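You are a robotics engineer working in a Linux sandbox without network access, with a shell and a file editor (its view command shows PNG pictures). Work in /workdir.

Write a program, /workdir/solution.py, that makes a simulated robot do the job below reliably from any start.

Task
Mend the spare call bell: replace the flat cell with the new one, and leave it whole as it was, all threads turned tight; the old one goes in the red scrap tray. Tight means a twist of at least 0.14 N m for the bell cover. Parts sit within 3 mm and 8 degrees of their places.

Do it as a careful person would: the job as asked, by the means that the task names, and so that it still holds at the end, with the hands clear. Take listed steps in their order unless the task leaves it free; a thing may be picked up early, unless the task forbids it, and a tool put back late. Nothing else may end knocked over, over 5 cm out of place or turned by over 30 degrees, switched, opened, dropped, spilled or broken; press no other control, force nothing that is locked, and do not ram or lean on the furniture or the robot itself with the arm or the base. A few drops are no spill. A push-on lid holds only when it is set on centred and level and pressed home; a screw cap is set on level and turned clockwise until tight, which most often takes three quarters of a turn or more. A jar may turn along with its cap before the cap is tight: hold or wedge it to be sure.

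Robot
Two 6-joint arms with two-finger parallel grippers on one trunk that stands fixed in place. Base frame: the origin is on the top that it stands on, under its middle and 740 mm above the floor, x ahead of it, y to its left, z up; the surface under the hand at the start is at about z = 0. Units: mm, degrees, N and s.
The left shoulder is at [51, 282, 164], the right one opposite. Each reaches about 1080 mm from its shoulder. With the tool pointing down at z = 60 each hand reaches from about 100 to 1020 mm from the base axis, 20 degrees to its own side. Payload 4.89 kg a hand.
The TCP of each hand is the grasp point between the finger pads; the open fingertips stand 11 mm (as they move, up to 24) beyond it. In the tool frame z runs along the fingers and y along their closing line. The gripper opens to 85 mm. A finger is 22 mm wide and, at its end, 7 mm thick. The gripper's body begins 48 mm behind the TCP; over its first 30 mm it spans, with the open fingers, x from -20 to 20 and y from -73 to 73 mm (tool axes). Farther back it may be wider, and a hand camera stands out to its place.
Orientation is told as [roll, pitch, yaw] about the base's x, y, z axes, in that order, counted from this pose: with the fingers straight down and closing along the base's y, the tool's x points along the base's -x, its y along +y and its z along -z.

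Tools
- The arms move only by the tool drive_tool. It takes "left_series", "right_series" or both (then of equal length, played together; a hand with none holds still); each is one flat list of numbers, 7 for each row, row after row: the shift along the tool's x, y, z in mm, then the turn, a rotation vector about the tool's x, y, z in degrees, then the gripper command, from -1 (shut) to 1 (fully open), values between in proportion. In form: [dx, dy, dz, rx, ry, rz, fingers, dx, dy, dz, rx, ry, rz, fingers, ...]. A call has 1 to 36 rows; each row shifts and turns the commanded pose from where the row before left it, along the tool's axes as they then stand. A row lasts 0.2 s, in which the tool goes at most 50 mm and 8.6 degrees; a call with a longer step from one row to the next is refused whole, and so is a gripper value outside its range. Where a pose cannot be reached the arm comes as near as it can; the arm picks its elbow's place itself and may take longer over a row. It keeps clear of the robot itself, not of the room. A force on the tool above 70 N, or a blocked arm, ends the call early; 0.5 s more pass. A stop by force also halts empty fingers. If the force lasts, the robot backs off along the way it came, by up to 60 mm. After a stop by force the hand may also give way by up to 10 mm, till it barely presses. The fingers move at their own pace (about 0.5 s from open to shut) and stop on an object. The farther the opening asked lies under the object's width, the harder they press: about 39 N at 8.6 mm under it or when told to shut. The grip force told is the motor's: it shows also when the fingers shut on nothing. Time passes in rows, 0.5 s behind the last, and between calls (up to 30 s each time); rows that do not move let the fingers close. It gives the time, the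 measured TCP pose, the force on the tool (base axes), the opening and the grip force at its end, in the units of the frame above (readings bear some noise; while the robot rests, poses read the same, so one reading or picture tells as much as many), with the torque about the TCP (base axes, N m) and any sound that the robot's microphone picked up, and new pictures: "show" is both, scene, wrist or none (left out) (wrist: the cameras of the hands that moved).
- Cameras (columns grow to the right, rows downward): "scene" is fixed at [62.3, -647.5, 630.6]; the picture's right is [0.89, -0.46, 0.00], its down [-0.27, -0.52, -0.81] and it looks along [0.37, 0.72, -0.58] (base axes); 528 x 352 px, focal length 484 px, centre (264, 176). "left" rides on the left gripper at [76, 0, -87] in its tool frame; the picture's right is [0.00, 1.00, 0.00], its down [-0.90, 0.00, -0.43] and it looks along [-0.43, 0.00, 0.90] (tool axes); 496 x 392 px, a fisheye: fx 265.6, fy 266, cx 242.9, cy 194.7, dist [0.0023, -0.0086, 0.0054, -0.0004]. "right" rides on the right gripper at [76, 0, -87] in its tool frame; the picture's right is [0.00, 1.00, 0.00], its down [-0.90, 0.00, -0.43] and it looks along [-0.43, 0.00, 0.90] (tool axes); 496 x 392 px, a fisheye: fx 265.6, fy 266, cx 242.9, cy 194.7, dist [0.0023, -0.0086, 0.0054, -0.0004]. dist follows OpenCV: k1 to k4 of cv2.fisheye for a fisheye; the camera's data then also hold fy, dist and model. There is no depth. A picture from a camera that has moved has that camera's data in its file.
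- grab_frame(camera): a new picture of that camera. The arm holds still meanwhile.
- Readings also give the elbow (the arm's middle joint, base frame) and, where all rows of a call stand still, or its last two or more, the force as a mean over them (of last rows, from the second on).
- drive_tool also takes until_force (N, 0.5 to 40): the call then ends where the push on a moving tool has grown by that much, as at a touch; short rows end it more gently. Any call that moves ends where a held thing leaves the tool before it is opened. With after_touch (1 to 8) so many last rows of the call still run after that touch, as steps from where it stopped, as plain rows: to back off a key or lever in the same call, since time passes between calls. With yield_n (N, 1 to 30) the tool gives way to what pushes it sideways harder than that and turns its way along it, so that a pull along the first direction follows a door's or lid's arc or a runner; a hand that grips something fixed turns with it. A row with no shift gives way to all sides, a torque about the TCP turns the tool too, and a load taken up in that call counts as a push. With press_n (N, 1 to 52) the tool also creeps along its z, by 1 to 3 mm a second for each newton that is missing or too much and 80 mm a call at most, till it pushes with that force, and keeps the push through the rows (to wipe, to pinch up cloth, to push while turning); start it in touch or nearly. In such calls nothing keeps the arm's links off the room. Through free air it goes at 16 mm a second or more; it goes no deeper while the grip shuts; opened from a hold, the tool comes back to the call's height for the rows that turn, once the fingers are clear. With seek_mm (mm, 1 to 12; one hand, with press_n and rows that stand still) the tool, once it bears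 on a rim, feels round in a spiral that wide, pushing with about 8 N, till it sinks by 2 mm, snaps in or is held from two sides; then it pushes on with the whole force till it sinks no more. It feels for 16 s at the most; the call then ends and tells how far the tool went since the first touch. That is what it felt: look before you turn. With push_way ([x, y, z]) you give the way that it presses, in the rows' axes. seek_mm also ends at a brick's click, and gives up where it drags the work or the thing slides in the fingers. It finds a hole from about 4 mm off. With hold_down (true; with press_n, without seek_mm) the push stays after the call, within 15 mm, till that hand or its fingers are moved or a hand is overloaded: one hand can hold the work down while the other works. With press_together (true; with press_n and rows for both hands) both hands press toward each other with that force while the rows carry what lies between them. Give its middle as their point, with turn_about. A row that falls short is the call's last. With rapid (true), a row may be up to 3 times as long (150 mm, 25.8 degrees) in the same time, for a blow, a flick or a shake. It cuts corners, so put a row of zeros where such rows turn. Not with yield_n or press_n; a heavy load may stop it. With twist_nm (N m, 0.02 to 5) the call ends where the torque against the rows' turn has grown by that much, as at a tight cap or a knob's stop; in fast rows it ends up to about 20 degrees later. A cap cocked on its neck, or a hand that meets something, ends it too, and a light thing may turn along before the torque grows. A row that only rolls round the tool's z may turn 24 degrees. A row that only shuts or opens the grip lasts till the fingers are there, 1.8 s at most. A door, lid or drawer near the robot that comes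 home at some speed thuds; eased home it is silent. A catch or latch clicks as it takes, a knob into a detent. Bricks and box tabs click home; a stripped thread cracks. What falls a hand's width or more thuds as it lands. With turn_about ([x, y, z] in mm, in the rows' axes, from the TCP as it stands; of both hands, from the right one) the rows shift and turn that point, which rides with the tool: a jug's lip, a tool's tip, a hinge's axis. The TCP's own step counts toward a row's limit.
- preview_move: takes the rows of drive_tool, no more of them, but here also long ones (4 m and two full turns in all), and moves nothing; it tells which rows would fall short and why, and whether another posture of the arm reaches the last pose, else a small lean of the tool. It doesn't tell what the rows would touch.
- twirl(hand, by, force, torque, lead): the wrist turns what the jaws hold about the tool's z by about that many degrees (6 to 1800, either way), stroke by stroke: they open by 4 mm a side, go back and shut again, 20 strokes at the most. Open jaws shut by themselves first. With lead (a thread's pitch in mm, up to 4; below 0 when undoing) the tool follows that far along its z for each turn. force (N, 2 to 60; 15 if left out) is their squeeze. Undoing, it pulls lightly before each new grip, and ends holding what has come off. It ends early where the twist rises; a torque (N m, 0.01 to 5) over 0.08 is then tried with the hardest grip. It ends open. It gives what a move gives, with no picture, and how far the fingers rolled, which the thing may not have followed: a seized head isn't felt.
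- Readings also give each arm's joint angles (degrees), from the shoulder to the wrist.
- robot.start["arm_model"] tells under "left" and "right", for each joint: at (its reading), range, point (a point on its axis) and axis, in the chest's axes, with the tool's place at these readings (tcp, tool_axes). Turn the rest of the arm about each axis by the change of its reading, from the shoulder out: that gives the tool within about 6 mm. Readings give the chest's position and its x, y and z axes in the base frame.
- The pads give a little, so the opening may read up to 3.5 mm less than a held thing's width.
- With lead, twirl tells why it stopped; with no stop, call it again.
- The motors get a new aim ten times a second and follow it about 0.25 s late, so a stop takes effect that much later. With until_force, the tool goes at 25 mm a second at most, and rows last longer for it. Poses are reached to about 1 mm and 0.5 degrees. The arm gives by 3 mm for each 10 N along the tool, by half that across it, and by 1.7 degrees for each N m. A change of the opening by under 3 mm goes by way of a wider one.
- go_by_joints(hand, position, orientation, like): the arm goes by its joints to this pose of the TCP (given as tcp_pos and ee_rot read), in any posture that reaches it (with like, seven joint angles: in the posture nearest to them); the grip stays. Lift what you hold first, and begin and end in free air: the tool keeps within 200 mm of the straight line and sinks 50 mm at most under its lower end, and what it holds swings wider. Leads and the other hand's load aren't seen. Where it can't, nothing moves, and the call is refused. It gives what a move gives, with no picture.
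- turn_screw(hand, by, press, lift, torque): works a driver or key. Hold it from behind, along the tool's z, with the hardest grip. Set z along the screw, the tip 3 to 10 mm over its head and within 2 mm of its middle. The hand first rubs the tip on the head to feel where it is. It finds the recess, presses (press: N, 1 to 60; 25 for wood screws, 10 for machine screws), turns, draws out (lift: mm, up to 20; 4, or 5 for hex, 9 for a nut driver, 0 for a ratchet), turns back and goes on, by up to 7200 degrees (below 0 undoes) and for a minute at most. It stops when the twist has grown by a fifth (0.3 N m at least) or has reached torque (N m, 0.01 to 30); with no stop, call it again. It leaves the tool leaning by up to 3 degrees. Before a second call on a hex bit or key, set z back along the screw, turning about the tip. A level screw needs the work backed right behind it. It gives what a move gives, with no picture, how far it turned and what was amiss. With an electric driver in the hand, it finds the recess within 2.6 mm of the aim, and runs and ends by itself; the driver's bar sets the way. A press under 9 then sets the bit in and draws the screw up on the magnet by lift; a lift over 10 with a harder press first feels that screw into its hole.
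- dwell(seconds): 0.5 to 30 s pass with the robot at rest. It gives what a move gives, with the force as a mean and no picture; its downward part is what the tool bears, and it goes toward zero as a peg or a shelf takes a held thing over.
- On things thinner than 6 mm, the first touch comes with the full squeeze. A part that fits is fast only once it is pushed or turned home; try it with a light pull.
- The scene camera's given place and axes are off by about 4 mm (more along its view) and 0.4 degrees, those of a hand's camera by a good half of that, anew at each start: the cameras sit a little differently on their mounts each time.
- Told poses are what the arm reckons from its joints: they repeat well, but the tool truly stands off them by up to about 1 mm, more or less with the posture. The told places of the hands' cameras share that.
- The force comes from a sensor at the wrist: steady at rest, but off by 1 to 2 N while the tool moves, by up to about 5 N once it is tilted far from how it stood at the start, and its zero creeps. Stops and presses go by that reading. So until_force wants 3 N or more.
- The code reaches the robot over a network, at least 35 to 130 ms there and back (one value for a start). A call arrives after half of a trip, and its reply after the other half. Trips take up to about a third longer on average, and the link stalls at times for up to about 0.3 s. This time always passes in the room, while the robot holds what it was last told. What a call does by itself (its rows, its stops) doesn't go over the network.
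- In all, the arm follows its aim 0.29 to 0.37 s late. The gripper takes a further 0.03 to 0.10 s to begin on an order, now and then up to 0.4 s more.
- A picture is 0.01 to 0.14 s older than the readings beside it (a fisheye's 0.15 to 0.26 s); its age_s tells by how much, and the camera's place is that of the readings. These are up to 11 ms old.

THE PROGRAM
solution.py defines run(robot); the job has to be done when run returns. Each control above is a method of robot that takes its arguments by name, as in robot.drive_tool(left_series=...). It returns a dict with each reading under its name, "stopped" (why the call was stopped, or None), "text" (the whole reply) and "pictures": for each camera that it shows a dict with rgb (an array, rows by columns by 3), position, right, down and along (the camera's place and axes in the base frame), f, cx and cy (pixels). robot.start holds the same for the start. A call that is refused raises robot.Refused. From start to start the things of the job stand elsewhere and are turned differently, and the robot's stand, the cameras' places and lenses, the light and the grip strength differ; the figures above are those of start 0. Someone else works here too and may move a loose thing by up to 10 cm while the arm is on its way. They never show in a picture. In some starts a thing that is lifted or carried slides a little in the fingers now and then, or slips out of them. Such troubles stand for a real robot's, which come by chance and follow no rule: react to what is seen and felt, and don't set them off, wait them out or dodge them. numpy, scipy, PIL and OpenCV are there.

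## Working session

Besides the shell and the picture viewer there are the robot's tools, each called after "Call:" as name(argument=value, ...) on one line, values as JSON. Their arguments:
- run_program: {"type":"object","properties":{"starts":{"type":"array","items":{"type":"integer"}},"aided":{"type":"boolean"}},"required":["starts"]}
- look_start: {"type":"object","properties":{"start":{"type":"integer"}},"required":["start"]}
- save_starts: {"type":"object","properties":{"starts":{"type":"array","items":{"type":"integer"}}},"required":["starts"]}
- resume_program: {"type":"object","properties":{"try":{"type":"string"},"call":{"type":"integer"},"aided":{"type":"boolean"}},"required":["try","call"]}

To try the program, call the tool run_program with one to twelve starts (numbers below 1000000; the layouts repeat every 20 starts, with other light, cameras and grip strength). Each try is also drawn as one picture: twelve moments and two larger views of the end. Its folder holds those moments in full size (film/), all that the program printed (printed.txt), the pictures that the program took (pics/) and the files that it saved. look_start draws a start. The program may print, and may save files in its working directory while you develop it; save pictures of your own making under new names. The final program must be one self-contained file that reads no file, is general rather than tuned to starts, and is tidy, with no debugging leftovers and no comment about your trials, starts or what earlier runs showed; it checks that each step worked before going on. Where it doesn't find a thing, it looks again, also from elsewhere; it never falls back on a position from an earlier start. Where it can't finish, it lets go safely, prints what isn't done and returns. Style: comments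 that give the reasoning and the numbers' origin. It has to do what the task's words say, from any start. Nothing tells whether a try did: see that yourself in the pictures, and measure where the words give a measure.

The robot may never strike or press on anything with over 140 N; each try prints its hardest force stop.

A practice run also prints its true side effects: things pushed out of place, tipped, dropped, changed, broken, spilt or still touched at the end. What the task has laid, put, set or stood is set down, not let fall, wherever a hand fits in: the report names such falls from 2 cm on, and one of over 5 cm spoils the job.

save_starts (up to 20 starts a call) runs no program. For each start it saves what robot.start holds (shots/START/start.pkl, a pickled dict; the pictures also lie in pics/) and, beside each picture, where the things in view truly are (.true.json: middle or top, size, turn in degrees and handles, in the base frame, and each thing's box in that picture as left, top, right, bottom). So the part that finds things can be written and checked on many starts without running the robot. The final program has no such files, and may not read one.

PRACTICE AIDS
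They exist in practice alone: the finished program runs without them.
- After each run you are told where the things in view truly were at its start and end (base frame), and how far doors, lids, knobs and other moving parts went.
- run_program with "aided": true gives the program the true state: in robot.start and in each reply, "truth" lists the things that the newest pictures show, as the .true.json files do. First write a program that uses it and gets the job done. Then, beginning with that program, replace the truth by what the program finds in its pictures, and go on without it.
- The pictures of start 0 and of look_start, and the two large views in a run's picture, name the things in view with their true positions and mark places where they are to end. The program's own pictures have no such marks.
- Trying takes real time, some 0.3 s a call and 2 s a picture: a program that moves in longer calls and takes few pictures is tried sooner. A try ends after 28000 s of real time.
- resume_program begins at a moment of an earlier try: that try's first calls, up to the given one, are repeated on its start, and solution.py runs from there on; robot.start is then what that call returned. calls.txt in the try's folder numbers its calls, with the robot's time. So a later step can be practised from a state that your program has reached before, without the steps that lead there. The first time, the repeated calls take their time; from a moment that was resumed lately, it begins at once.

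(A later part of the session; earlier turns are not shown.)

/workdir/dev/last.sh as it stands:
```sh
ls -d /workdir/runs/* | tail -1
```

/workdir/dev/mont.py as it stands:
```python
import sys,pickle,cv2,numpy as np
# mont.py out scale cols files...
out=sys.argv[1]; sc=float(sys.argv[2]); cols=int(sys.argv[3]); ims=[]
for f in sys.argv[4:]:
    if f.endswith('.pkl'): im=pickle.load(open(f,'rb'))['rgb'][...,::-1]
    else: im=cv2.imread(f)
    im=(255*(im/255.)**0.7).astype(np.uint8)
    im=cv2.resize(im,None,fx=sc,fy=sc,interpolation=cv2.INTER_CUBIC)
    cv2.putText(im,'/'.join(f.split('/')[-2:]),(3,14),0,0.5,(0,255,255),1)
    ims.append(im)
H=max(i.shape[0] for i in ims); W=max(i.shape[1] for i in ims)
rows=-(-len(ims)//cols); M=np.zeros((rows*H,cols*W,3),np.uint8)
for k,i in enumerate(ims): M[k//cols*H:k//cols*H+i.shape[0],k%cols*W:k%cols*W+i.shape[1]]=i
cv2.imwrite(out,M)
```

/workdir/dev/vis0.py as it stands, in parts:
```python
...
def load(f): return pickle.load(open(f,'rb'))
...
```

View /workdir/m1.png

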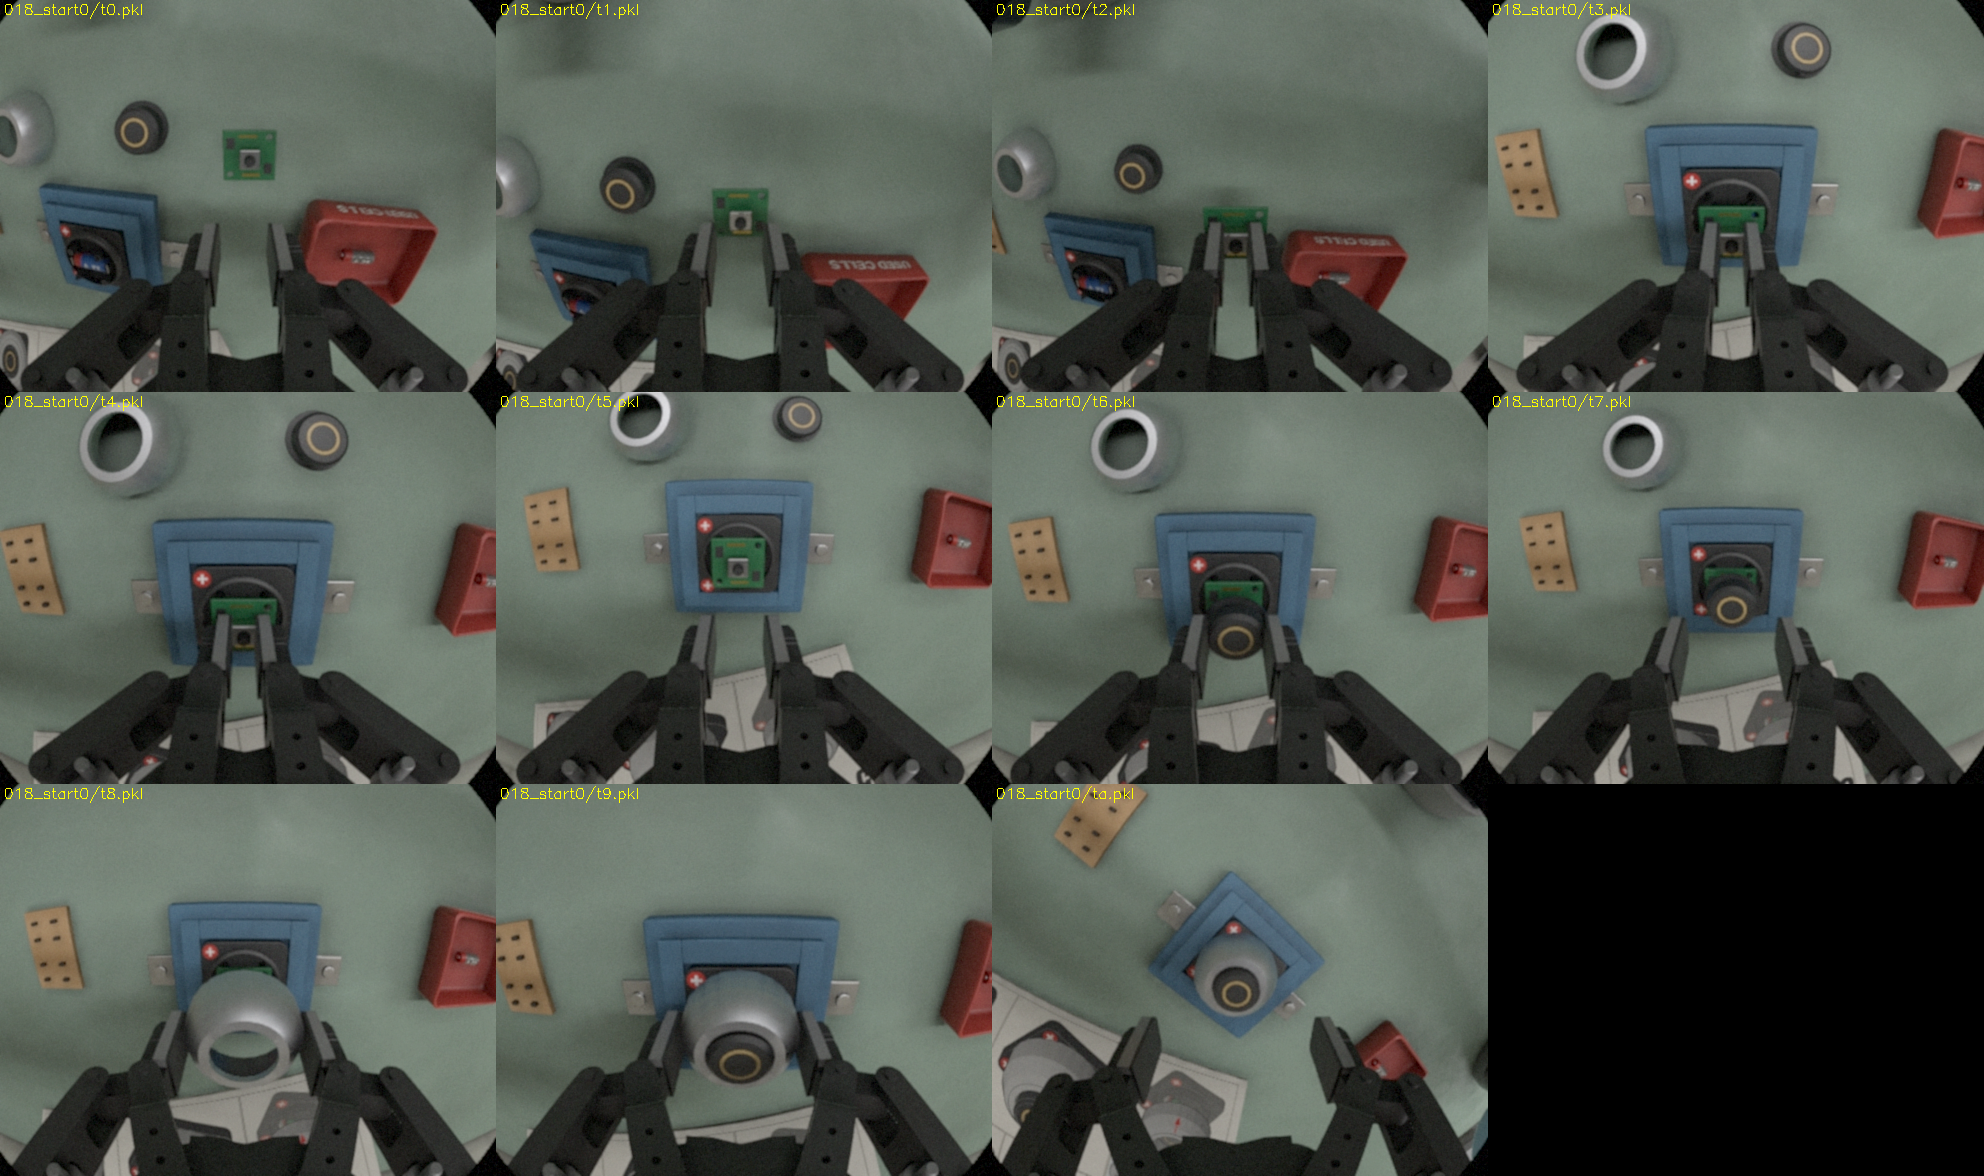

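```bash
cd /workdir; cat > dev/lay.py <<'E'
import json,glob,pickle,numpy as np,cv2
M=np.full((4*400,5*400,3),255,np.uint8)
for s in range(20):
    T={}
    for f in glob.glob(f'shots/{s}/pics/*.true.json'):
        for t in json.load(open(f))['things']: T[t['name']]=t
    st=pickle.load(open(f'shots/{s}/start.pkl','rb'))
    im=np.full((400,400,3),240,np.uint8)
    P=lambda p:(int(200-p[1]*0.42),int(370-p[0]*0.42))
    def box(c,sz,yaw,col):
        a=np.radians(yaw); u=np.array([np.cos(a),np.sin(a)]); v=np.array([-u[1],u[0]])
        pts=[P(np.array(c[:2])+i*u*sz[0]/2+j*v*sz[1]/2) for i,j in((1,1),(1,-1),(-1,-1),(-1,1))]
        cv2.polylines(im,[np.array(pts)],True,col,1)
    tr=T.get('scrap tray') or None
    b=T.get('bell cover') or T.get('bell key')
    c=np.array(b['centre'][:2]) if b else (np.array(tr['centre'][:2])+[20,-200] if tr else None)
    if c is not None:
        box(c,(100,100),0,(200,0,0)); box(c,(25,144),0,(200,0,0)); box(c+[-20,200],(80,100),0,(0,0,200)); box(c+[-20,-160],(70,50),0,(0,120,200))
    for n,col in(('bell leaflet',(0,0,0)),('new cell',(200,0,200))):
        if n in T: box(T[n]['centre'],T[n]['size'],T[n]['yaw'],col)
    for h in('left','right'): cv2.circle(im,P(st[h+'_tcp_pos']),4,(0,150,0),-1); cv2.putText(im,'%d'%st[h+'_tcp_pos'][2],P(st[h+'_tcp_pos']),0,0.4,(0,100,0))
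    cv2.circle(im,P((0,0)),12,(90,90,90),1)
    cv2.putText(im,'%d %s'%(s,c),(5,15),0,0.5,(0,0,0)); cv2.rectangle(im,(0,0),(399,399),(0,0,0))
    M[s//5*400:s//5*400+400,s%5*400:s%5*400+400]=im
    print(s,c,[(n[:8],T[n]['centre'],T[n]['yaw']) for n in('bell leaflet','new cell') if n in T])
cv2.imwrite('m1.png',M)
E
python3 dev/lay.py; grep -n twirl runs/00[345]_start0/printed.txt | cut -c1-400
```

```text
0 [255.   0.] [('bell lea', [502.0, -70.0, 133.0], -71.0), ('new cell', [297.0, -100.0, 5.0], -45.0)]
1 [ 255. -100.] [('bell lea', [556.0, -164.0, 133.0], -91.0), ('new cell', [389.0, -158.0, 5.0], 157.0)]
2 [355.   0.] [('bell lea', [545.0, 8.0, 133.0], -99.0), ('new cell', [264.0, -110.0, 5.0], 40.0)]
3 [ 355. -100.] [('bell lea', [613.0, -153.0, 133.0], -74.0), ('new cell', [272.0, -27.0, 5.0], 52.0)]
4 [305. -50.] [('bell lea', [561.0, -22.0, 133.0], -77.0), ('new cell', [194.0, -61.0, 5.0], 63.0)]
5 [255. -50.] [('bell lea', [454.0, 84.0, 133.0], -84.0), ('new cell', [103.0, -99.0, 5.0], 143.0)]
6 [355.   0.] [('bell lea', [575.0, -49.0, 133.0], -78.0), ('new cell', [280.0, -102.0, 5.0], -94.0)]
7 [355.  50.] [('bell lea', [535.0, 106.0, 133.0], -101.0), ('new cell', [269.0, -172.0, 5.0], -158.0)]
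8 [355. 100.] [('bell lea', [551.0, 61.0, 133.0], -106.0), ('new cell', [266.0, 162.0, 5.0], -102.0)]
9 [255. -50.] [('bell lea', [481.0, 65.0, 133.0], -83.0), ('new cell', [418.0, -202.0, 5.0], -92.0)]
10 [355.  50.] [('bell lea', [599.0, 15.0, 133.0], -79.0), ('new cell', [210.0, 45.0, 5.0], -108.0)]
11 [355.  50.] [('bell lea', [552.0, 174.0, 133.0], -102.0), ('new cell', [444.0, -174.0, 5.0], -100.0)]
12 [305. -50.] [('bell lea', [551.0, -88.0, 133.0], -83.0), ('new cell', [316.0, -109.0, 9.0], -172.0)]
13 [355. -50.] [('bell lea', [660.0, -19.0, 133.0], -87.0), ('new cell', [471.0, -92.0, 5.0], 54.0)]
14 [ 255. -100.] [('bell lea', [460.0, -40.0, 133.0], -86.0), ('new cell', [113.0, -248.0, 5.0], -121.0)]
15 [355.  50.] [('bell lea', [551.0, 80.0, 133.0], -80.0), ('new cell', [331.0, 155.0, 5.0], 95.0)]
16 [255. -50.] [('bell lea', [462.0, 30.0, 133.0], -92.0), ('new cell', [315.0, 74.0, 5.0], -20.0)]
17 [255.  50.] [('bell lea', [467.0, 131.0, 133.0], -105.0), ('new cell', [110.0, -118.0, 8.0], 108.0)]
18 [205.   0.] [('bell lea', [403.0, 120.0, 133.0], -95.0), ('new cell', [49.0, -142.0, 5.0], -138.0)]
19 [255. -50.] [('bell lea', [496.0, 64.0, 133.0], -79.0), ('new cell', [83.0, -116.0, 5.0], -68.0)]
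runs/004_start0/printed.txt:8:twirl {'by': -180, 'force': 20, 'lead': -2} | t 17.2 [255.1, 0.2, 43.7] [-0.1, 0.0, 180.0] F [0.2, 0.2, -0.2] M [-0.05, 0.03, 0.0] w 70.4 0.0 ['fingers rolled: -180.0', 'strokes: 2']
runs/004_start0/printed.txt:13:twirl {'by': -180, 'force': 20, 'lead': -2} | t 47.0 [254.9, 0.3, 45.8] [0.2, 0.0, -180.0] F [0.0, 0.4, -0.1] M [-0.07, 0.01, 0.0] w 70.4 0.1 ['fingers rolled: -180.0', 'strokes: 3']
runs/004_start0/printed.txt:18:twirl {'by': -720, 'force': 20, 'lead': -2} | t 79.0 [255.5, -0.1, 54.1] [0.0, 0.1, -160.2] F [0.5, 0.4, -0.4] M [-0.09, 0.05, 0.0] w 56.8 38.7 ['fingers rolled: -380.0', 'strokes: 3', 'stopped: it has come off its thread and is still held']
```

View /workdir/m1.png

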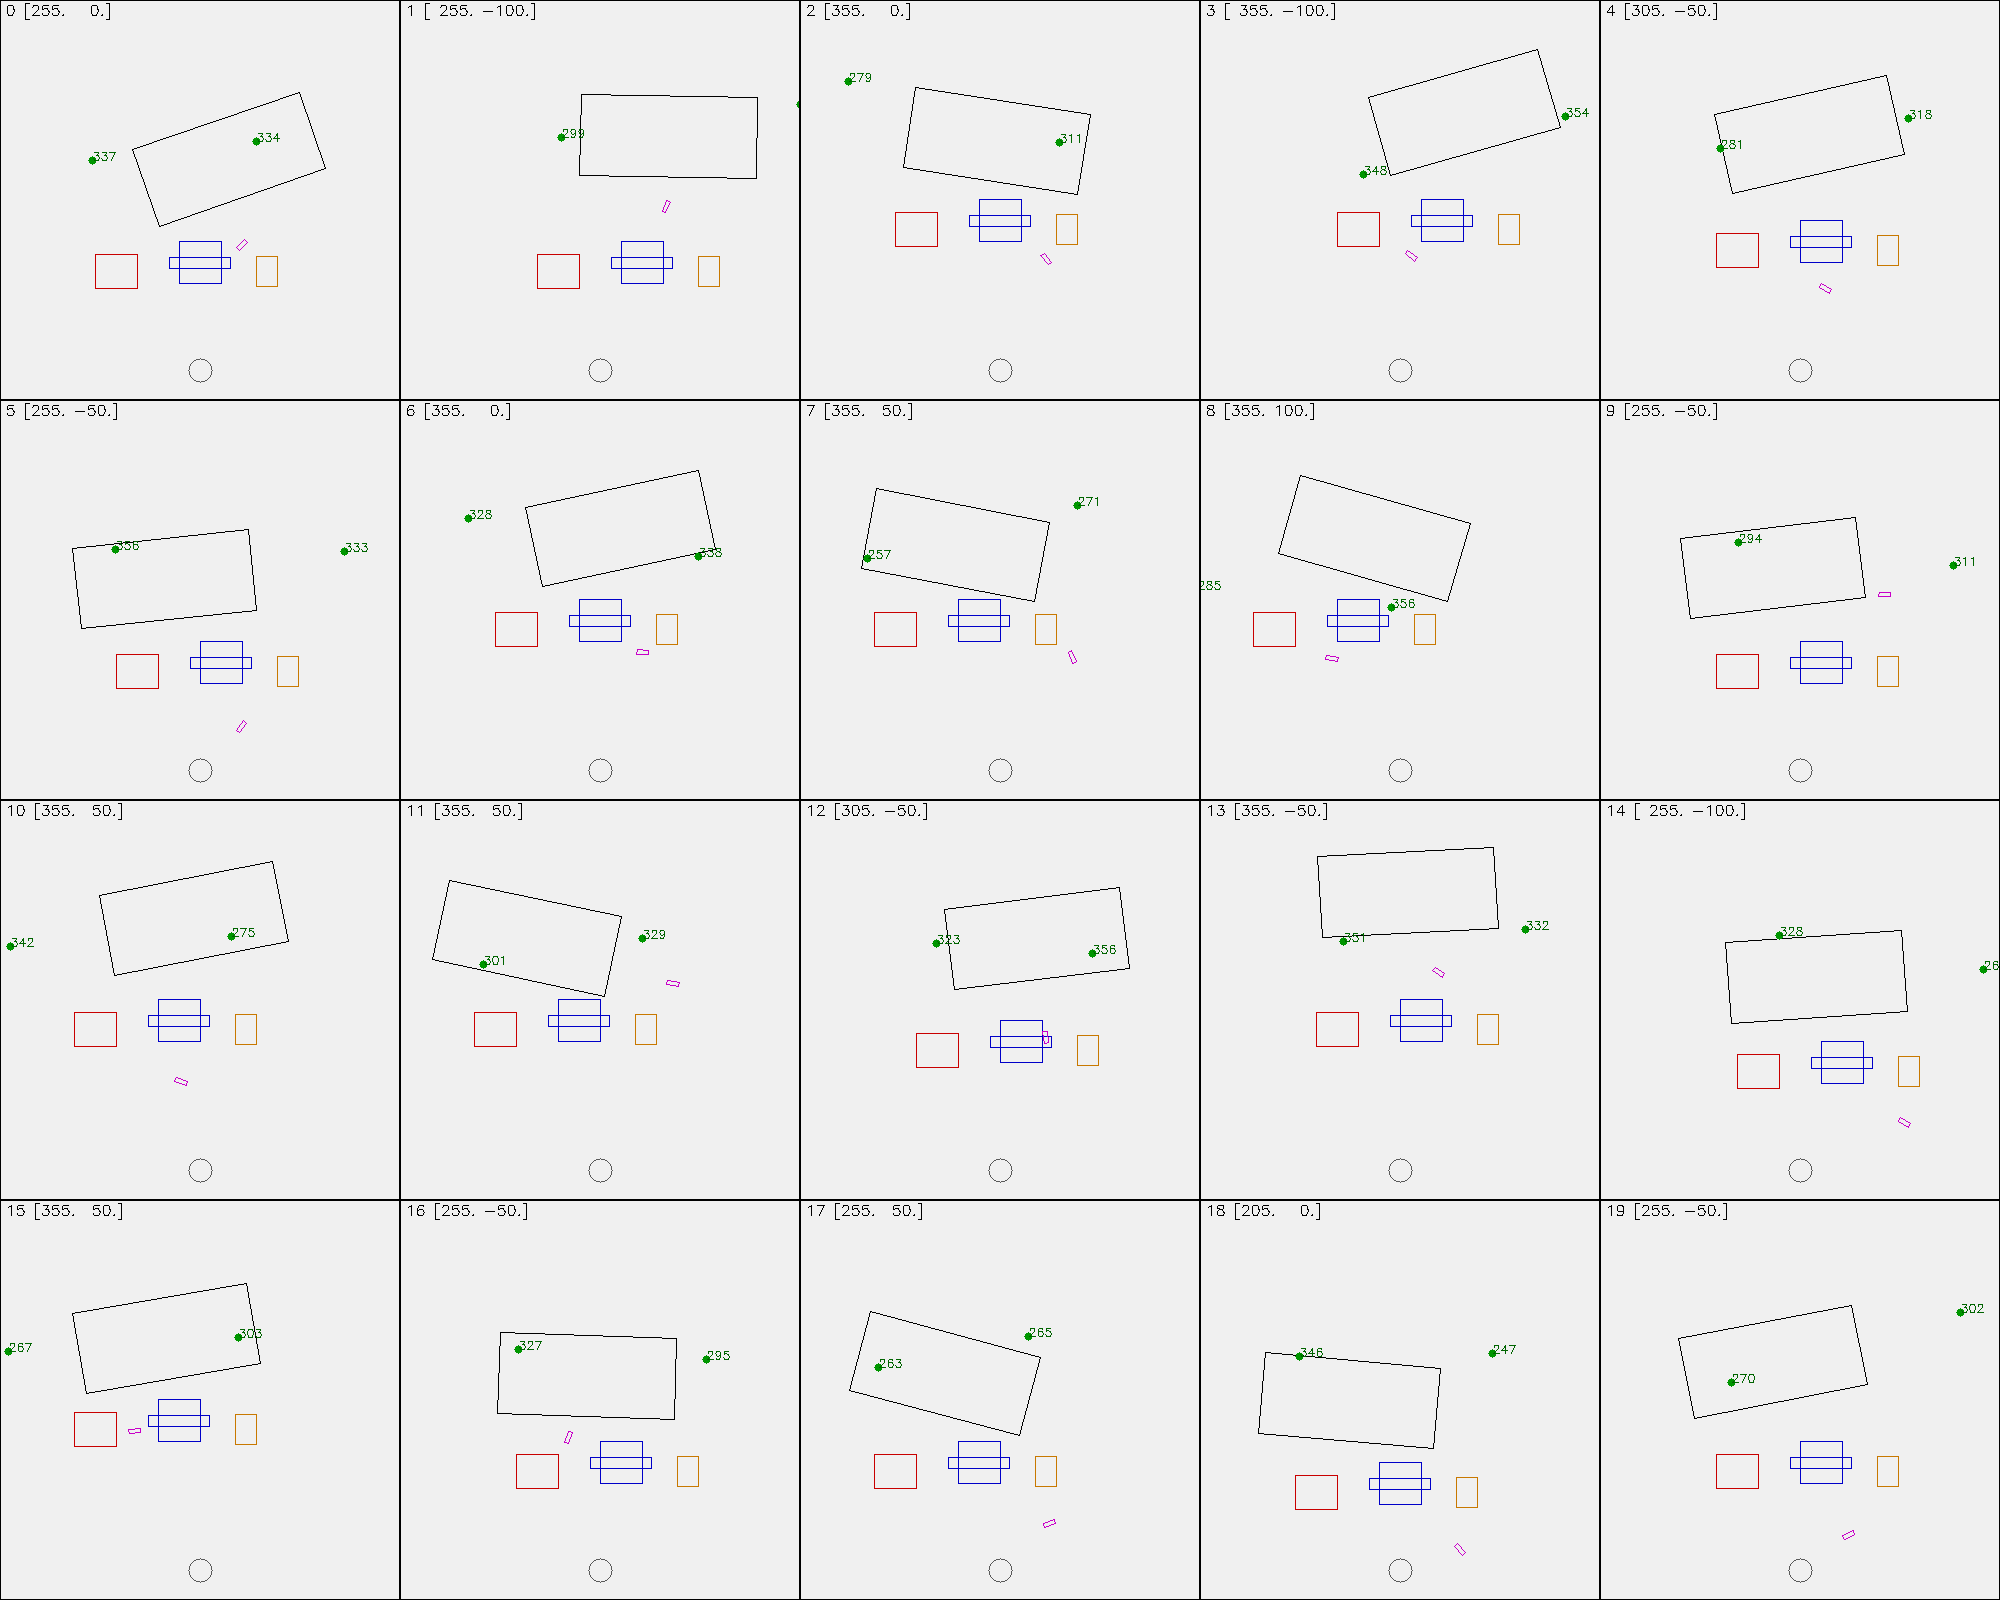

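```bash
cd /workdir; cat > dev/motion0.py <<'E'
import re, pickle, json
import cv2
import numpy as np
from scipy.spatial.transform import Rotation

class GiveUp(Exception): pass
class Slipped(Exception): pass
class OutOfReach(Exception): pass
UP = np.array([0.0, 0.0, 1.0])
def attitude(yaw, lean=0.0, roll=0.0):
    return Rotation.from_euler('xyz', [roll, lean, yaw], degrees=True).as_matrix() @ np.diag([-1.0, 1.0, -1.0])
def heading(a): return np.array([np.cos(np.radians(a)), np.sin(np.radians(a)), 0.0])
def wrap(a, mid=0.0, period=360.0): return (a - mid + period / 2) % period - period / 2 + mid
def at(p, z): return np.array([p[0], p[1], z], float)
def tip_depth(w): return float(np.interp(w, [0, 12, 20, 35, 45, 57, 65, 85], [24.3, 24.6, 24.5, 23.1, 22.1, 19.8, 17.8, 11.1]))
def corner(yaw, lean, w=10): return attitude(yaw, lean) @ [-11.0 * np.sign(lean), 0, tip_depth(w)]

class Hand:
    def __init__(self, rig, side):
        self.rig, self.side = rig, side
        self.opening = 85.0
        self.resync()
    def read(self, name): return self.rig.reply[f'{self.side}_{name}']
    @property
    def position(self): return np.array(self.read('tcp_pos'), float)
    @property
    def axes(self):
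        roll, lean, yaw = self.read('ee_rot'); return attitude(yaw, lean, roll)
    @property
    def width(self): return self.read('gripper_width')
    def resync(self):
        joints = self.read('joint angles')
        turn = (joints[0] - joints[6]) * (1 if self.side == 'right' else -1)
        _, self.lean, yaw = self.read('ee_rot')
        self.yaw = wrap(yaw, turn)
        self.lean = round(self.lean / 5) * 5
        self.aim, self.aim_axes = self.position, self.axes
    def move(self, *points, yaw=None, lean=None, opening=None, step=35.0, **options):
        yaw = self.yaw if yaw is None else yaw
        lean = self.lean if lean is None else lean
        if opening is not None: self.opening = opening
        poses = []
        here, angles = self.aim, np.array([self.yaw, self.lean], float)
        points = [np.asarray(p, float) for p in points] or [here]
        legs = [np.linalg.norm(b - a) for a, b in zip([here] + points, points)]
        for i, point in enumerate(points):
            goal = np.array([yaw, lean], float) if i >= np.argmax(legs) else angles
            n = int(max(1, np.ceil(legs[i] / step), np.ceil(np.linalg.norm(goal - angles) / 7.5)))
            poses += [(here + (point - here) * k / n, angles + (goal - angles) * k / n) for k in range(1, n + 1)]
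            here, angles = point, goal
        for first in range(0, len(poses), 36):
            rows = []
            for point, angles in poses[first:first + 36]:
                axes = attitude(*angles)
                rows += [*self.aim_axes.T @ (point - self.aim), *Rotation.from_matrix(self.aim_axes.T @ axes).as_rotvec(degrees=True), self.opening / 42.5 - 1]
                self.aim, self.aim_axes, (self.yaw, self.lean) = point, axes, angles
            reply = self.rig.call('drive_tool', **{f'{self.side}_series': [float(v) for v in rows]}, **options)
            if 'out of reach' in reply['text']:
                self.resync(); raise OutOfReach(reply['text'])
            if reply['stopped']:
                for hand in self.rig.hands: hand.aim = hand.position
                if len(poses) > 1 and np.ptp([a for _, a in poses], axis=0).max() > 0: self.resync()
                if 'left the tool' in reply['stopped']: raise Slipped
                return True
        return False
    def settle(self, point, tolerance=0.3):
        point = np.asarray(point, float)
        self.move(point, step=10)
        for _ in range(4):
            miss = point - self.position
            if np.abs(miss).max() < tolerance: break
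            self.move(self.aim + 0.8 * miss)
    def touch(self, depth, force=4.0, step=2.0):
        return self.move(self.aim - depth * UP, step=step, until_force=force)
    def grip(self, opening): self.move(opening=opening)

class Rig:
    def __init__(self, robot):
        self.robot, self.reply = robot, robot.start
        self.hands = [Hand(self, 'left'), Hand(self, 'right')]
        self.left, self.right = self.hands
        self.log = open('log.txt', 'w'); self.n = 0; self.T = {}
    def note(self, *a): print(*a, file=self.log, flush=True)
    def call(self, name, **k):
        self.reply = r = getattr(self.robot, name)(**k); self.n += 1
        h = 'left' if 'left_series' in k else 'right'
        self.note(self.n, r['clock'], name[:5], h[0], r[h+'_tcp_pos'], r[h+'_ee_rot'], 'F', r[h+'_force'], 'w', r[h+'_gripper_width'], r[h+'_grasp_force'],
                  [x[:110] for x in r['text'].split('\n') if not x.startswith(('left_','right_','chest','clock','right joints','left joints'))])
        return r
    def look(self, tag):
        r = self.robot.grab_frame(camera='right'); self.n += 1
        d = dict(r['pictures']['right']); d['reading'] = {k: v for k, v in self.reply.items() if k not in ('pictures', 'truth')}; d['truth'] = r.get('truth')
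        pickle.dump(d, open('%03d_%s.pkl' % (self.n, tag), 'wb'))
        for t in r.get('truth', []):
            if 'centre' in t:
                o = self.T.get(t['name'])
                if o is None or np.abs(np.array(o['centre']) - t['centre']).max() > 1.5 or abs(wrap(o['yaw'] - t['yaw'])) > 3:
                    self.note('    T', tag, t['name'], t['centre'], t['yaw'], t['tilt'])
                self.T[t['name']] = t
        return d
E
cat > dev/job0.py <<'E'
PARTS = {'cover': ('bell cover', 20, 23.0, 75, 51), 'key': ('bell key', 42, 28.7, 45, 23), 'board': ('switch board', 32, 28.5, 24, 6)}
HALF = {'cover': 14, 'key': 7, 'board': 7.4}
def run(robot):
    g = Rig(robot); R, L = g.right, g.left
    try: job(g, R, L); print('done')
    except (Slipped, OutOfReach, GiveUp) as e:
        g.note('FAIL', repr(e)[-200:]); print('FAIL', type(e).__name__, g.n)
        R.resync(); g.look('fail'); R.move(R.aim + 60 * UP, opening=85); g.look('fail')
def job(g, R, L):
    def pos(n): return np.array(g.T[n]['centre'], float)
    def look_at(p, yaw, tag, height=35, lean=0):
        R.move(at(p, p[2] + height + 25) + 55 * heading(yaw), yaw=yaw, lean=lean); return g.look(tag)
    L.move(at(L.aim, 380), [380, 450, 380])
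    R.move(at(R.aim, 380), [300, -20, 380]); g.look('survey')
    B = at(pos('bell key'), 0)
    for yaw in (-90, 0, 90):
        R.move(B + [-20, 0, 230], yaw=yaw); g.look('high')
    for yaw in (90, 0, -90):
        R.move(at(B, 110) + 50 * heading(yaw), yaw=yaw); g.look('low')
    cell = pos('new cell')
    spots = [B + d for d in ([-60, -95, 0], [-60, 100, 0], [-90, 40, 0], [-90, -35, 0], [-120, 100, 0], [-125, -100, 0], [10, 110, 0], [10, -103, 0])]
    spots = [s for s in spots if np.linalg.norm((s - cell)[:2]) > 70 and s[0] > 135][:3]
    park = dict(zip(('cover', 'key', 'board'), spots)); g.note(park)
    def pick(part, yaw=0):
        name, seat, gz, wide, tight = PARTS[part]
        for _ in range(3):
            p = pos(name); R.grip(wide)
            R.move(at(R.aim, max(R.aim[2], 95)), at(p, 95) + 55 * heading(yaw), yaw=yaw, lean=0)
            look_at(p + HALF[part] * UP, yaw, part)
            if np.linalg.norm(pos(name) - p) < 5: break
        p = pos(name); z = p[2] - HALF[part] + gz
        R.move(at(p, R.aim[2]), at(p, z + 22)); g.look(part + '_over')
        R.settle(at(p, z)); R.grip(tight); g.look(part + '_grip')
    def put(part, p, z0, carry, yaw=None):
        name, seat, gz, wide, tight = PARTS[part]
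        R.move(at(R.aim, carry + gz), at(p, carry + gz), yaw=yaw, step=20)
        if z0: R.settle(at(p, carry + gz))
        else: R.move(at(p, gz + 6), step=20)
        g.look(part + '_held')
        R.touch(R.aim[2] - z0 - gz + 5); g.note('  put', part, R.position[2] - gz)
    def leave(part):
        R.grip(PARTS[part][3]); R.move(R.aim + 30 * UP); g.look(part + '_left')
    R.move(at(B, 110), yaw=0, opening=75); R.settle(at(B, 43))
    r = g.call('twirl', hand='right', by=-1080, force=20, lead=-2); R.resync(); R.opening = 48
    if 'come off' not in r['text']: raise GiveUp('cover')
    put('cover', park['cover'], 0, 61, yaw=0); leave('cover')
    pick('key'); put('key', park['key'], 0, 52); leave('key')
    pick('board'); put('board', park['board'], 0, 41); leave('board')
    # old cell
    R.move(at(R.aim, 100), at(B, 100) - [30, 0, 0], yaw=0, opening=13); look_at(B + 25 * UP, 0, 'bay')
    c = corner(-85.5, 45)
    R.move(B + [-15, -55, 60] - c, yaw=-85.5, lean=45); g.look('leanbay')
    F = at(pos('bell foot'), 0)
    R.move(F + 55 * UP - c); R.settle(F + 36 * UP - c); g.look('leanover')
    cl = corner(-90, -40, 50)
    L.move(F + [-20, 150, 380], yaw=-90, lean=-40, opening=50); L.move(F + [-20, 150, 170] - cl, F + [0, 40, 60] - cl, F + [0, 2, 30] - cl)
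    R.touch(18); g.note('  corner', R.position + c); L.touch(16); g.note('  left corner', L.position + cl)
    L.move(L.aim - 5 * UP); R.move(R.aim - 4.5 * UP); R.grip(0); g.note('  corner', R.position + c)
    R.move(R.aim + 22 * UP, step=5); g.look('pulled')
    L.move(L.aim + [0, 5, 15], L.aim + [0, 40, 50], F + [-20, 150, 170] - cl, F + [-20, 200, 380], [380, 450, 380])
    c = corner(-90, 45)
    for _ in range(2):
        t = pos('scrap tray'); R.move(at(t, 50) + [0, -70, 0] - c, yaw=-90, step=20); g.look('tray')
        if np.linalg.norm(pos('scrap tray') - t) < 5: break
    t = pos('scrap tray'); R.move(at(t, 50) - c, at(t, 16) - c, step=20); g.look('intray'); R.touch(14); R.grip(14); R.move(R.aim + 50 * UP); g.look('trayed')
    # new cell
    R.move(B + [-60, 0, 120], yaw=0, lean=0, opening=22)
    for _ in range(3):
        p = pos('new cell'); yaw = wrap(g.T['new cell']['yaw'], 0 if p[0] > 170 else 150, 180)
        if yaw > 185: yaw -= 180
        R.move([min(p[0], B[0] - 40), p[1], 120], yaw=yaw); R.move(at(p, 100) + 30 * heading(yaw)); g.look('cell')
        if np.linalg.norm(pos('new cell') - p) < 5: break
    p = pos('new cell'); turn = wrap(g.T['new cell']['yaw'] - yaw, 0, 360); turn = 180 if abs(turn) > 90 else 0
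    yaw = wrap(g.T['new cell']['yaw'], yaw, 180)
    R.move(at(p, 60), yaw=yaw); g.look('cell_over')
    if R.touch(60 - p[2] - 21.5, step=5): g.note('  cell blocked')
    R.grip(4); R.move(R.aim + 40 * UP); g.look('cell_held')
    things = [park[k] for k in park]
    stage = [s for s in (B + d for d in ([-85, -20, 0], [-140, 0, 0], [-140, -100, 0], [-100, -170, 0], [-90, -230, 0], [0, -230, 0])) if s[0] > 130 and all(np.linalg.norm((s - q)[:2]) > 50 and np.linalg.norm((s + [0, -30, 0] - q)[:2]) > 55 for q in things)][0]
    R.move([min(p[0], B[0] - 40), p[1], 66], at(stage, 66), yaw=wrap(-90 + turn, 40), step=20); R.move(at(stage, 32)); R.touch(12); R.grip(20); R.move(R.aim + 45 * UP)
    for _ in range(3):
        p = pos('new cell') if _ else stage
        R.move(at(p, 50) + [0, -50, 0] - c, yaw=-90, lean=45); g.look('leancell')
        if np.linalg.norm((pos('new cell') - p)[:2]) < 5: break
    p = pos('new cell'); R.move(at(p, 30) - c); g.look('leancell_over'); R.settle(at(p, 3) - c); R.grip(0); R.move(R.aim + 45 * UP); g.look('leancell_held')
    F = at(pos('bell foot'), 0) + [0, -0.7, 0]
    R.move(F + 48 * UP - c, step=20); R.settle(F + 37 * UP - c); g.look('leancell_bay')
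    R.move(F + 19.5 * UP - c, step=2); g.note('  in', R.position + c)
    R.move(R.position); R.grip(13); R.move(R.aim + 30 * UP); g.look('inserted')
    R.move(B + [-30, 0, 100], yaw=0, lean=0); look_at(B + 25 * UP, 0, 'bay2')
    for part, carry in (('board', 41), ('key', 52), ('cover', 61)):
        pick(part); put(part, at(pos('bell foot'), 0), PARTS[part][1], carry)
        if part != 'cover': leave(part); look_at(B + 45 * UP, 0, part + '_on')
    r = g.call('twirl', hand='right', by=1080, force=20, lead=2, torque=0.24); R.resync(); R.opening = 70
    R.move(R.aim + 60 * UP, opening=75); look_at(B + 50 * UP, 0, 'end')
E
cat dev/motion0.py dev/job0.py > solution.py
```

```text
(no output)
```

Call:
run_program(starts=[7,18], aided=true)

```text
start 7: the program ran to its end; ended at 161 s after 86 calls; force stops 0; side effects: none; picture: runs/019_start7/film.png
truly, at the start (base frame, mm): bell key middle [355.0, 50.0, 49.0], turned -90.0 degrees; new cell middle [269.0, -172.0, 5.0], turned -158.0 degrees; bell cover middle [355.0, 50.0, 34.0], turned -90.0 degrees; red scrap tray top [335.0, 250.0, 4.0], turned -90.0 degrees; bell leaflet middle [535.0, 106.0, 133.0], turned -101.0 degrees; scrap tray middle [335.0, 250.0, 15.0], turned -90.0 degrees; bell foot middle [355.0, 50.0, 24.0], turned -90.0 degrees; cell rest middle [335.0, -110.0, 5.0], turned -90.0 degrees
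truly, at the end (base frame, mm): switch board middle [265.0, 90.0, 7.0], turned -90.0 degrees; bell key middle [296.0, 150.0, 7.0], turned -86.0 degrees; new cell middle [269.0, -172.0, 5.0], turned -158.0 degrees; bell cover middle [295.0, -45.0, 14.0], turned 89.0 degrees; flat cell middle [355.0, 50.0, 31.0], turned -89.0 degrees; red scrap tray top [335.0, 250.0, 4.0], turned -90.0 degrees; bell foot middle [355.0, 50.0, 24.0], turned -90.0 degrees; bell leaflet middle [535.0, 106.0, 133.0], turned -101.0 degrees; cell rest middle [335.0, -110.0, 5.0], turned -90.0 degrees; scrap tray middle [335.0, 250.0, 15.0], turned -90.0 degrees
FAIL Slipped 83

start 18: the program ran to its end; ended at 137 s after 73 calls; force stops 0; side effects: none; picture: runs/019_start18/film.png
truly, at the start (base frame, mm): bell key middle [205.0, 0.0, 49.0], turned -90.0 degrees; new cell middle [49.0, -142.0, 5.0], turned -138.0 degrees; bell cover middle [205.0, 0.0, 34.0], turned -90.0 degrees; red scrap tray top [185.0, 200.0, 4.0], turned -90.0 degrees; bell leaflet middle [403.0, 120.0, 133.0], turned -95.0 degrees; cell rest middle [185.0, -160.0, 5.0], turned -90.0 degrees; bell foot middle [205.0, 0.0, 24.0], turned -90.0 degrees
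truly, at the end (base frame, mm): switch board middle [214.0, 110.0, 7.0], turned -89.0 degrees; bell key middle [144.0, 101.0, 7.0], turned -87.0 degrees; new cell middle [49.0, -142.0, 5.0], turned -138.0 degrees; bell cover middle [145.0, -95.0, 14.0], turned 85.0 degrees; flat cell middle [205.0, -1.0, 25.0], turned -89.0 degrees; red scrap tray top [185.0, 200.0, 4.0], turned -90.0 degrees; bell foot middle [205.0, 0.0, 24.0], turned -89.0 degrees; cell rest middle [185.0, -160.0, 5.0], turned -90.0 degrees; bell leaflet middle [403.0, 120.0, 133.0], turned -95.0 degrees; scrap tray middle [185.0, 200.0, 15.0], turned -90.0 degrees
FAIL OutOfReach 70
```

```bash
cd /workdir; for d in $(ls -d runs/* | tail -2); do echo == $d; grep -E "^  |FAIL|'[a-z]" $d/log.txt | grep -v 'changed by as much' | cut -c1-220; done
```

```text
== runs/019_start18
    T survey bell key [205.0, 0.0, 49.0] -90.0 0
    T survey new cell [49.0, -142.0, 5.0] -138.0 0
    T survey bell cover [205.0, 0.0, 34.0] -90.0 0
    T survey bell leaflet [403.0, 120.0, 133.0] -95.0 0
    T survey bell foot [205.0, 0.0, 24.0] -90.0 0
    T survey cell rest [185.0, -160.0, 5.0] -90.0 0
    T survey scrap tray [185.0, 200.0, 15.0] -90.0 0
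{'cover': array([145., -95.,   0.]), 'key': array([145., 100.,   0.]), 'board': array([215., 110.,   0.])}
22 83.2 twirl r [204.3, -0.9, 52.3] [-0.5, -0.6, -160.2] F [0.7, 0.0, 0.4] w 56.3 27.6 ['fingers rolled: -740.0', 'strokes: 5', 'stopped: it has come off its thread and is still held']
    T cover_held switch board [205.0, 0.0, 39.0] -88.0 0
    T cover_held bell cover [144.0, -96.0, 20.0] 85.0 1
  put cover 0.6999999999999993
    T cover_left bell cover [145.0, -95.0, 14.0] 85.0 0
    T key_held bell key [144.0, 100.0, 13.0] -87.0 0
  put key 0.3000000000000007
    T key_left bell key [144.0, 101.0, 7.0] -87.0 0
    T board_held switch board [214.0, 110.0, 12.0] -89.0 0
    T board_held flat cell [205.0, -1.0, 25.0] -89.0 0
  put board 0.8000000000000007
    T board_left switch board [214.0, 110.0, 7.0] -89.0 0
70 134.8 drive r [196.1, -60.6, 85.5] [0.1, 41.9, -79.3] F [1.6, -0.4, 1.6] w 13.1 0.0 ["right hand out of reach, approached as far as the arm can: row 13 (row 13: the arm would meet the robot's body"]
FAIL short by 6.0 mm and 7.0 degrees)\nright joints allow a turn about the tool's z of: [70.0, -270.0]\nchest position: [-0.1, 0.1, 163.9]\nchest axes: [[1.0, 0.0, 0.0], [0.0, 1.0, 0.0], [0.0, 0.0, 1.0]]")
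== runs/019_start7
    T survey bell key [355.0, 50.0, 49.0] -90.0 0
    T survey new cell [269.0, -172.0, 5.0] -158.0 0
    T survey bell cover [355.0, 50.0, 34.0] -90.0 0
    T survey bell foot [355.0, 50.0, 24.0] -90.0 0
    T survey cell rest [335.0, -110.0, 5.0] -90.0 0
    T survey bell leaflet [535.0, 106.0, 133.0] -101.0 0
    T survey scrap tray [335.0, 250.0, 15.0] -90.0 0
{'cover': array([295., -45.,   0.]), 'key': array([295., 150.,   0.]), 'board': array([265.,  90.,   0.])}
19 84.2 twirl r [354.8, 50.2, 53.4] [-0.2, -0.5, -160.8] F [-0.3, -0.6, -0.5] w 56.8 42.9 ['fingers rolled: -740.0', 'strokes: 5', 'stopped: it has come off its thread and is still held']
    T cover_held bell key [355.0, 49.0, 49.0] -86.0 0
    T cover_held bell cover [295.0, -45.0, 19.0] 89.0 1
  put cover 1.0
    T cover_left switch board [355.0, 50.0, 39.0] -87.0 0
    T cover_left bell cover [295.0, -45.0, 14.0] 89.0 0
    T key_held bell key [296.0, 150.0, 12.0] -86.0 0
  put key 0.9000000000000021
    T key_left bell key [296.0, 150.0, 7.0] -86.0 0
    T board_held switch board [265.0, 90.0, 14.0] -89.0 1
  put board -0.6000000000000014
    T board_left switch board [265.0, 90.0, 7.0] -90.0 0
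    T bay flat cell [355.0, 49.0, 25.0] -90.0 0
  corner [354.74826011  49.35176094  23.46235393]
  left corner [354.8         51.13688749  19.23388003]
  corner [355.24826011  49.65176094  22.96235393]
81 157.6 drive r [355.6, 40.1, 66.2] [0.0, 45.2, -85.5] F [0.2, -1.9, 0.2] w 9.9 42.7 ['heard: pop']
    T pulled flat cell [355.0, 49.0, 43.0] -89.0 2
83 158.9 drive l [354.6, 66.5, 56.0] [-0.2, -40.3, -89.6] F [0.5, 0.1, 1.1] w 50.5 0.0 ['stopped in row 3 (left hand): the held thing left the tool; the commanded pose is now the measured one']
FAIL Slipped()
    T fail flat cell [355.0, 50.0, 31.0] -89.0 27
```

```bash
cd /workdir; cat > dev/job_prev.py <<'E'
def run(robot):
    g = Rig(robot); R, L = g.right, g.left
    L.move(at(L.aim, 380), [380, 450, 380])
    R.move(at(R.aim, 380), [300, -20, 380], [300, 0, 200], yaw=-90)
    def prev(h, poses):
        p, A = h.aim, h.aim_axes; rows = []
        for q, yaw, lean in poses:
            Q = attitude(yaw, lean); rv = Rotation.from_matrix(A.T @ Q).as_rotvec(degrees=True)
            rows += [*A.T @ (q - p), *rv, 13/42.5-1]; p, A = q, Q
        return robot.preview_move(**{h.side + '_series': [float(v) for v in rows]})['text']
    g.note(prev(R, [(np.array([300, 0, 100.]), -90, 45), (np.array([196, -60, 85.]), -90, 45)]))
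    for z in (3, 23, 60):
        g.note('lean45 corner z', z)
        for y in (100, 50, 0, -50, -100, -150, -200):
            s = ''
            for x in (130, 155, 180, 205, 230, 255, 280, 305):
                c = corner(-85.5, 45)
                t = prev(R, [(np.array([300, y, 100.]), -85.5, 45), (np.array([x, y, z]) - c, -85.5, 45)])
                s += ' ok ' if 'every row' in t else ' B  ' if 'body' in t else ' X  '
            g.note('%5d' % y, s)
    for yaw in (-90, 0, 90, 180):
        g.note('upright yaw', yaw)
        for y in (150, 100, 50, 0, -50, -100, -150, -200, -250):
            s = ''
            for x in (30, 60, 90, 120, 150, 180):
                t = prev(R, [(np.array([300, y, 100.]), (yaw - 90) / 2, 0), (np.array([300, y, 100.]), yaw, 0), (np.array([x, y, 100.]), yaw, 0), (np.array([x, y, 27.]), yaw, 0)])
                s += ' ok ' if 'every row' in t else ' B  ' if 'body' in t else ' X  '
            g.note('%5d' % y, s)
    g.note(robot.start['arm_model'])
E
cat dev/motion0.py dev/job_prev.py > solution.py
```

```text
(no output)
```

Call:
run_program(starts=[18], aided=true)

```text
start 18: the program ran to its end; ended at 31 s after 387 calls; force stops 0; side effects: none; picture: runs/020_start18/film.png
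truly, at the start (base frame, mm): bell key middle [205.0, 0.0, 49.0], turned -90.0 degrees; new cell middle [49.0, -142.0, 5.0], turned -138.0 degrees; bell cover middle [205.0, 0.0, 34.0], turned -90.0 degrees; red scrap tray top [185.0, 200.0, 4.0], turned -90.0 degrees; bell leaflet middle [403.0, 120.0, 133.0], turned -95.0 degrees; cell rest middle [185.0, -160.0, 5.0], turned -90.0 degrees; bell foot middle [205.0, 0.0, 24.0], turned -90.0 degrees
truly, at the end (base frame, mm): bell key middle [205.0, 0.0, 49.0], turned -90.0 degrees; new cell middle [49.0, -142.0, 5.0], turned -138.0 degrees; bell cover middle [205.0, 0.0, 34.0], turned -90.0 degrees; red scrap tray top [185.0, 200.0, 4.0], turned -90.0 degrees; bell leaflet middle [403.0, 120.0, 133.0], turned -95.0 degrees; bell foot middle [205.0, 0.0, 24.0], turned -90.0 degrees; cell rest middle [185.0, -160.0, 5.0], turned -90.0 degrees; scrap tray middle [185.0, 200.0, 15.0], turned -90.0 degrees
```

```bash
cd /workdir; cat $(sh dev/last.sh)/log.txt | cut -c1-1800; python3 dev/mont.py m1.png 1 4 runs/019_start18/0*_{survey,high,low}.pkl runs/019_start18/*fail.pkl runs/019_start7/0*_{survey,leanbay,leanover}.pkl
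```

```text
1 2.4 drive l [379.1, 449.9, 379.3] [-0.1, -0.3, -0.1] F [0.2, -0.1, -0.1] w 85.1 0.0 []
2 7.4 drive r [300.1, -0.3, 199.9] [-0.1, -0.1, -89.8] F [0.1, 0.2, 0.2] w 85.1 0.0 []
right hand would fall short: row 2 (row 2: the arm would meet the robot's body; short by 37.0 mm and 0.0 degrees; another posture of the arm reaches the last pose)
lean45 corner z 3
  100  ok  ok  ok  ok  ok  ok  ok  ok 
   50  ok  ok  ok  ok  ok  ok  ok  ok 
    0  B   B   B   ok  ok  ok  ok  ok 
  -50  B   B   B   B   B   ok  ok  ok 
 -100  B   B   B   B   B   B   B   ok 
 -150  B   B   B   B   B   B   B   ok 
 -200  B   B   B   B   B   B   B   ok 
lean45 corner z 23
  100  ok  ok  ok  ok  ok  ok  ok  ok 
   50  ok  ok  ok  ok  ok  ok  ok  ok 
    0  B   B   B   ok  ok  ok  ok  ok 
  -50  B   B   B   B   B   ok  ok  ok 
 -100  B   B   B   B   B   B   ok  ok 
 -150  B   B   B   B   B   B   B   ok 
 -200  B   B   B   B   B   B   B   ok 
lean45 corner z 60
  100  ok  ok  ok  ok  ok  ok  ok  ok 
   50  ok  ok  ok  ok  ok  ok  ok  ok 
    0  B   B   ok  ok  ok  ok  ok  ok 
  -50  B   B   B   B   ok  ok  ok  ok 
 -100  B   B   B   B   B   B   ok  ok 
 -150  B   B   B   B   B   B   ok  ok 
 -200  B   B   B   B   B   B   ok  ok 
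upright yaw -90
  150  X   X   X   X   X   X  
  100  B   ok  ok  ok  ok  ok 
   50  B   B   ok  ok  ok  ok 
    0  B   B   B   ok  ok  ok 
  -50  B   B   ok  ok  ok  ok 
 -100  ok  ok  ok  ok  ok  ok 
 -150  ok  ok  ok  ok  ok  ok 
 -200  B   B   B   B   B   ok 
 -250  B   B   B   B   B   B  
upright yaw 0
  150  X   X   X   X   X   ok 
  100  B   ok  ok  ok  ok  ok 
   50  B   B   ok  ok  ok  ok 
    0  B   B   B   ok  ok  ok 
  -50  B   B   ok  ok  ok  ok 
 -100  B   ok  ok  ok  ok  ok 
 -150  ok  ok  ok  ok  ok  ok 
 -200  B   B   B   B   B   ok 
 -250  B   B   B   B   B   B  
upright yaw 90
  150  X   X   X   X   ok  ok 
  100  B   ok  ok  ok  ok  ok 
   50  B   B   ok  ok  ok  ok 
    0  B   B   B   ok  ok  ok 
  -50  B   B   ok  ok  ok  ok 
 -100  ok  ok  ok  ok  ok  ok 
 -150  ok  ok  ok  ok  ok  ok 
 -200  B   B   B   B   B   ok 
 -250  B   B   B   B   B   B  
upright yaw 180
  150  X   X   X   X   X   ok 
  100  B   ok  ok  ok  ok  ok 
   50  B   B   ok  ok  ok  ok 
    0  B   B   ok  ok  ok  ok 
  -50  B   B   ok  ok  ok  ok 
 -100  B   ok  ok  ok  ok  ok 
 -150  ok  ok  ok  ok  ok  ok 
 -200  B   B   B   B   B   ok 
 -250  B   B   B   B   B   B  
{'left': {'at': [5.94, -3.88, 0.0, 93.87, 90.14, 89.99, 5.89], 'range': [[-170.0, 170.0], [-95.0, 112.0], [0.0, 0.0], [2.0, 164.0], [-66.0, 273.0], [-170.0, 170.0], [-175.0, 175.0]], 'point': [[60.0, 420.0, 0.0], [45.7, 282.7, 0.0], [45.7, 282.7, 0.0], [30.7, 416.0, 424.1], [420.6, 375.5, 424.1], [407.5, 249.1, 424.1], [507.2, 238.8, 324.4]], 'axis': [[0.0, 0.0, -1.0], [0.1035, 0.9946, 0.0], [0.0, 0.0, 0.0], [0.1035, 0.9946, 0.0], [-0.1035, -0.9946, 0.0], [0.9946, -0.1034, 0.0025], [-0.0025, 0.0004, 1.0]], 'slides': [False, False, False, False, False, False, False], 'tcp': [507.5, 238.7, 182.3], 'tool_axes': [[-1.0,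 0.0009, -0.0025], [0.0009, 1.0, -0.0004], [0.0025, -0.0004, -1.0]]}, 'right': {'at': [8.01, -0.02, 0.0, 104.72, 104.74, 89.97, 8.08], 'range': [[-170.0, 170.0], [-95.0, 112.0], [0.0, 0.0], [2.0, 164.0], [-66.0, 273.0], [-170.0, 170.0], [-175.0, 175.0]], 'point': [[60.0, -420.0, 0.0], [40.8, -283.3, 0.0], [40.8, -283.3, 0.0], [58.9, -413.1, 425.0], [434.4, -360.3, 325.5], [416.7, -234.5, 325.5], [515.8, -220.5, 225.6]], 'axis': [[0.0, 0.0, 1.0], [-0.1393, 0.9903, 0.0], [0.0, 0.0, 0.0], [-0.1393, 0.9903, 0.0], [0.1393, -0.9903, 0.0], [-0.9903, -0.1393, -0.0006], [0.0005, 0.0007, -1.0]], 'slides': [False, False, False, False, False, False, False], 'tcp': [515.8, -220.4, 83.6], 'tool_axes': [[-1.0, 0.0013, -0.0005], [0.0013, 1.0, 0.0007], [0.0005, 0.0007, -1.0]]}}
```

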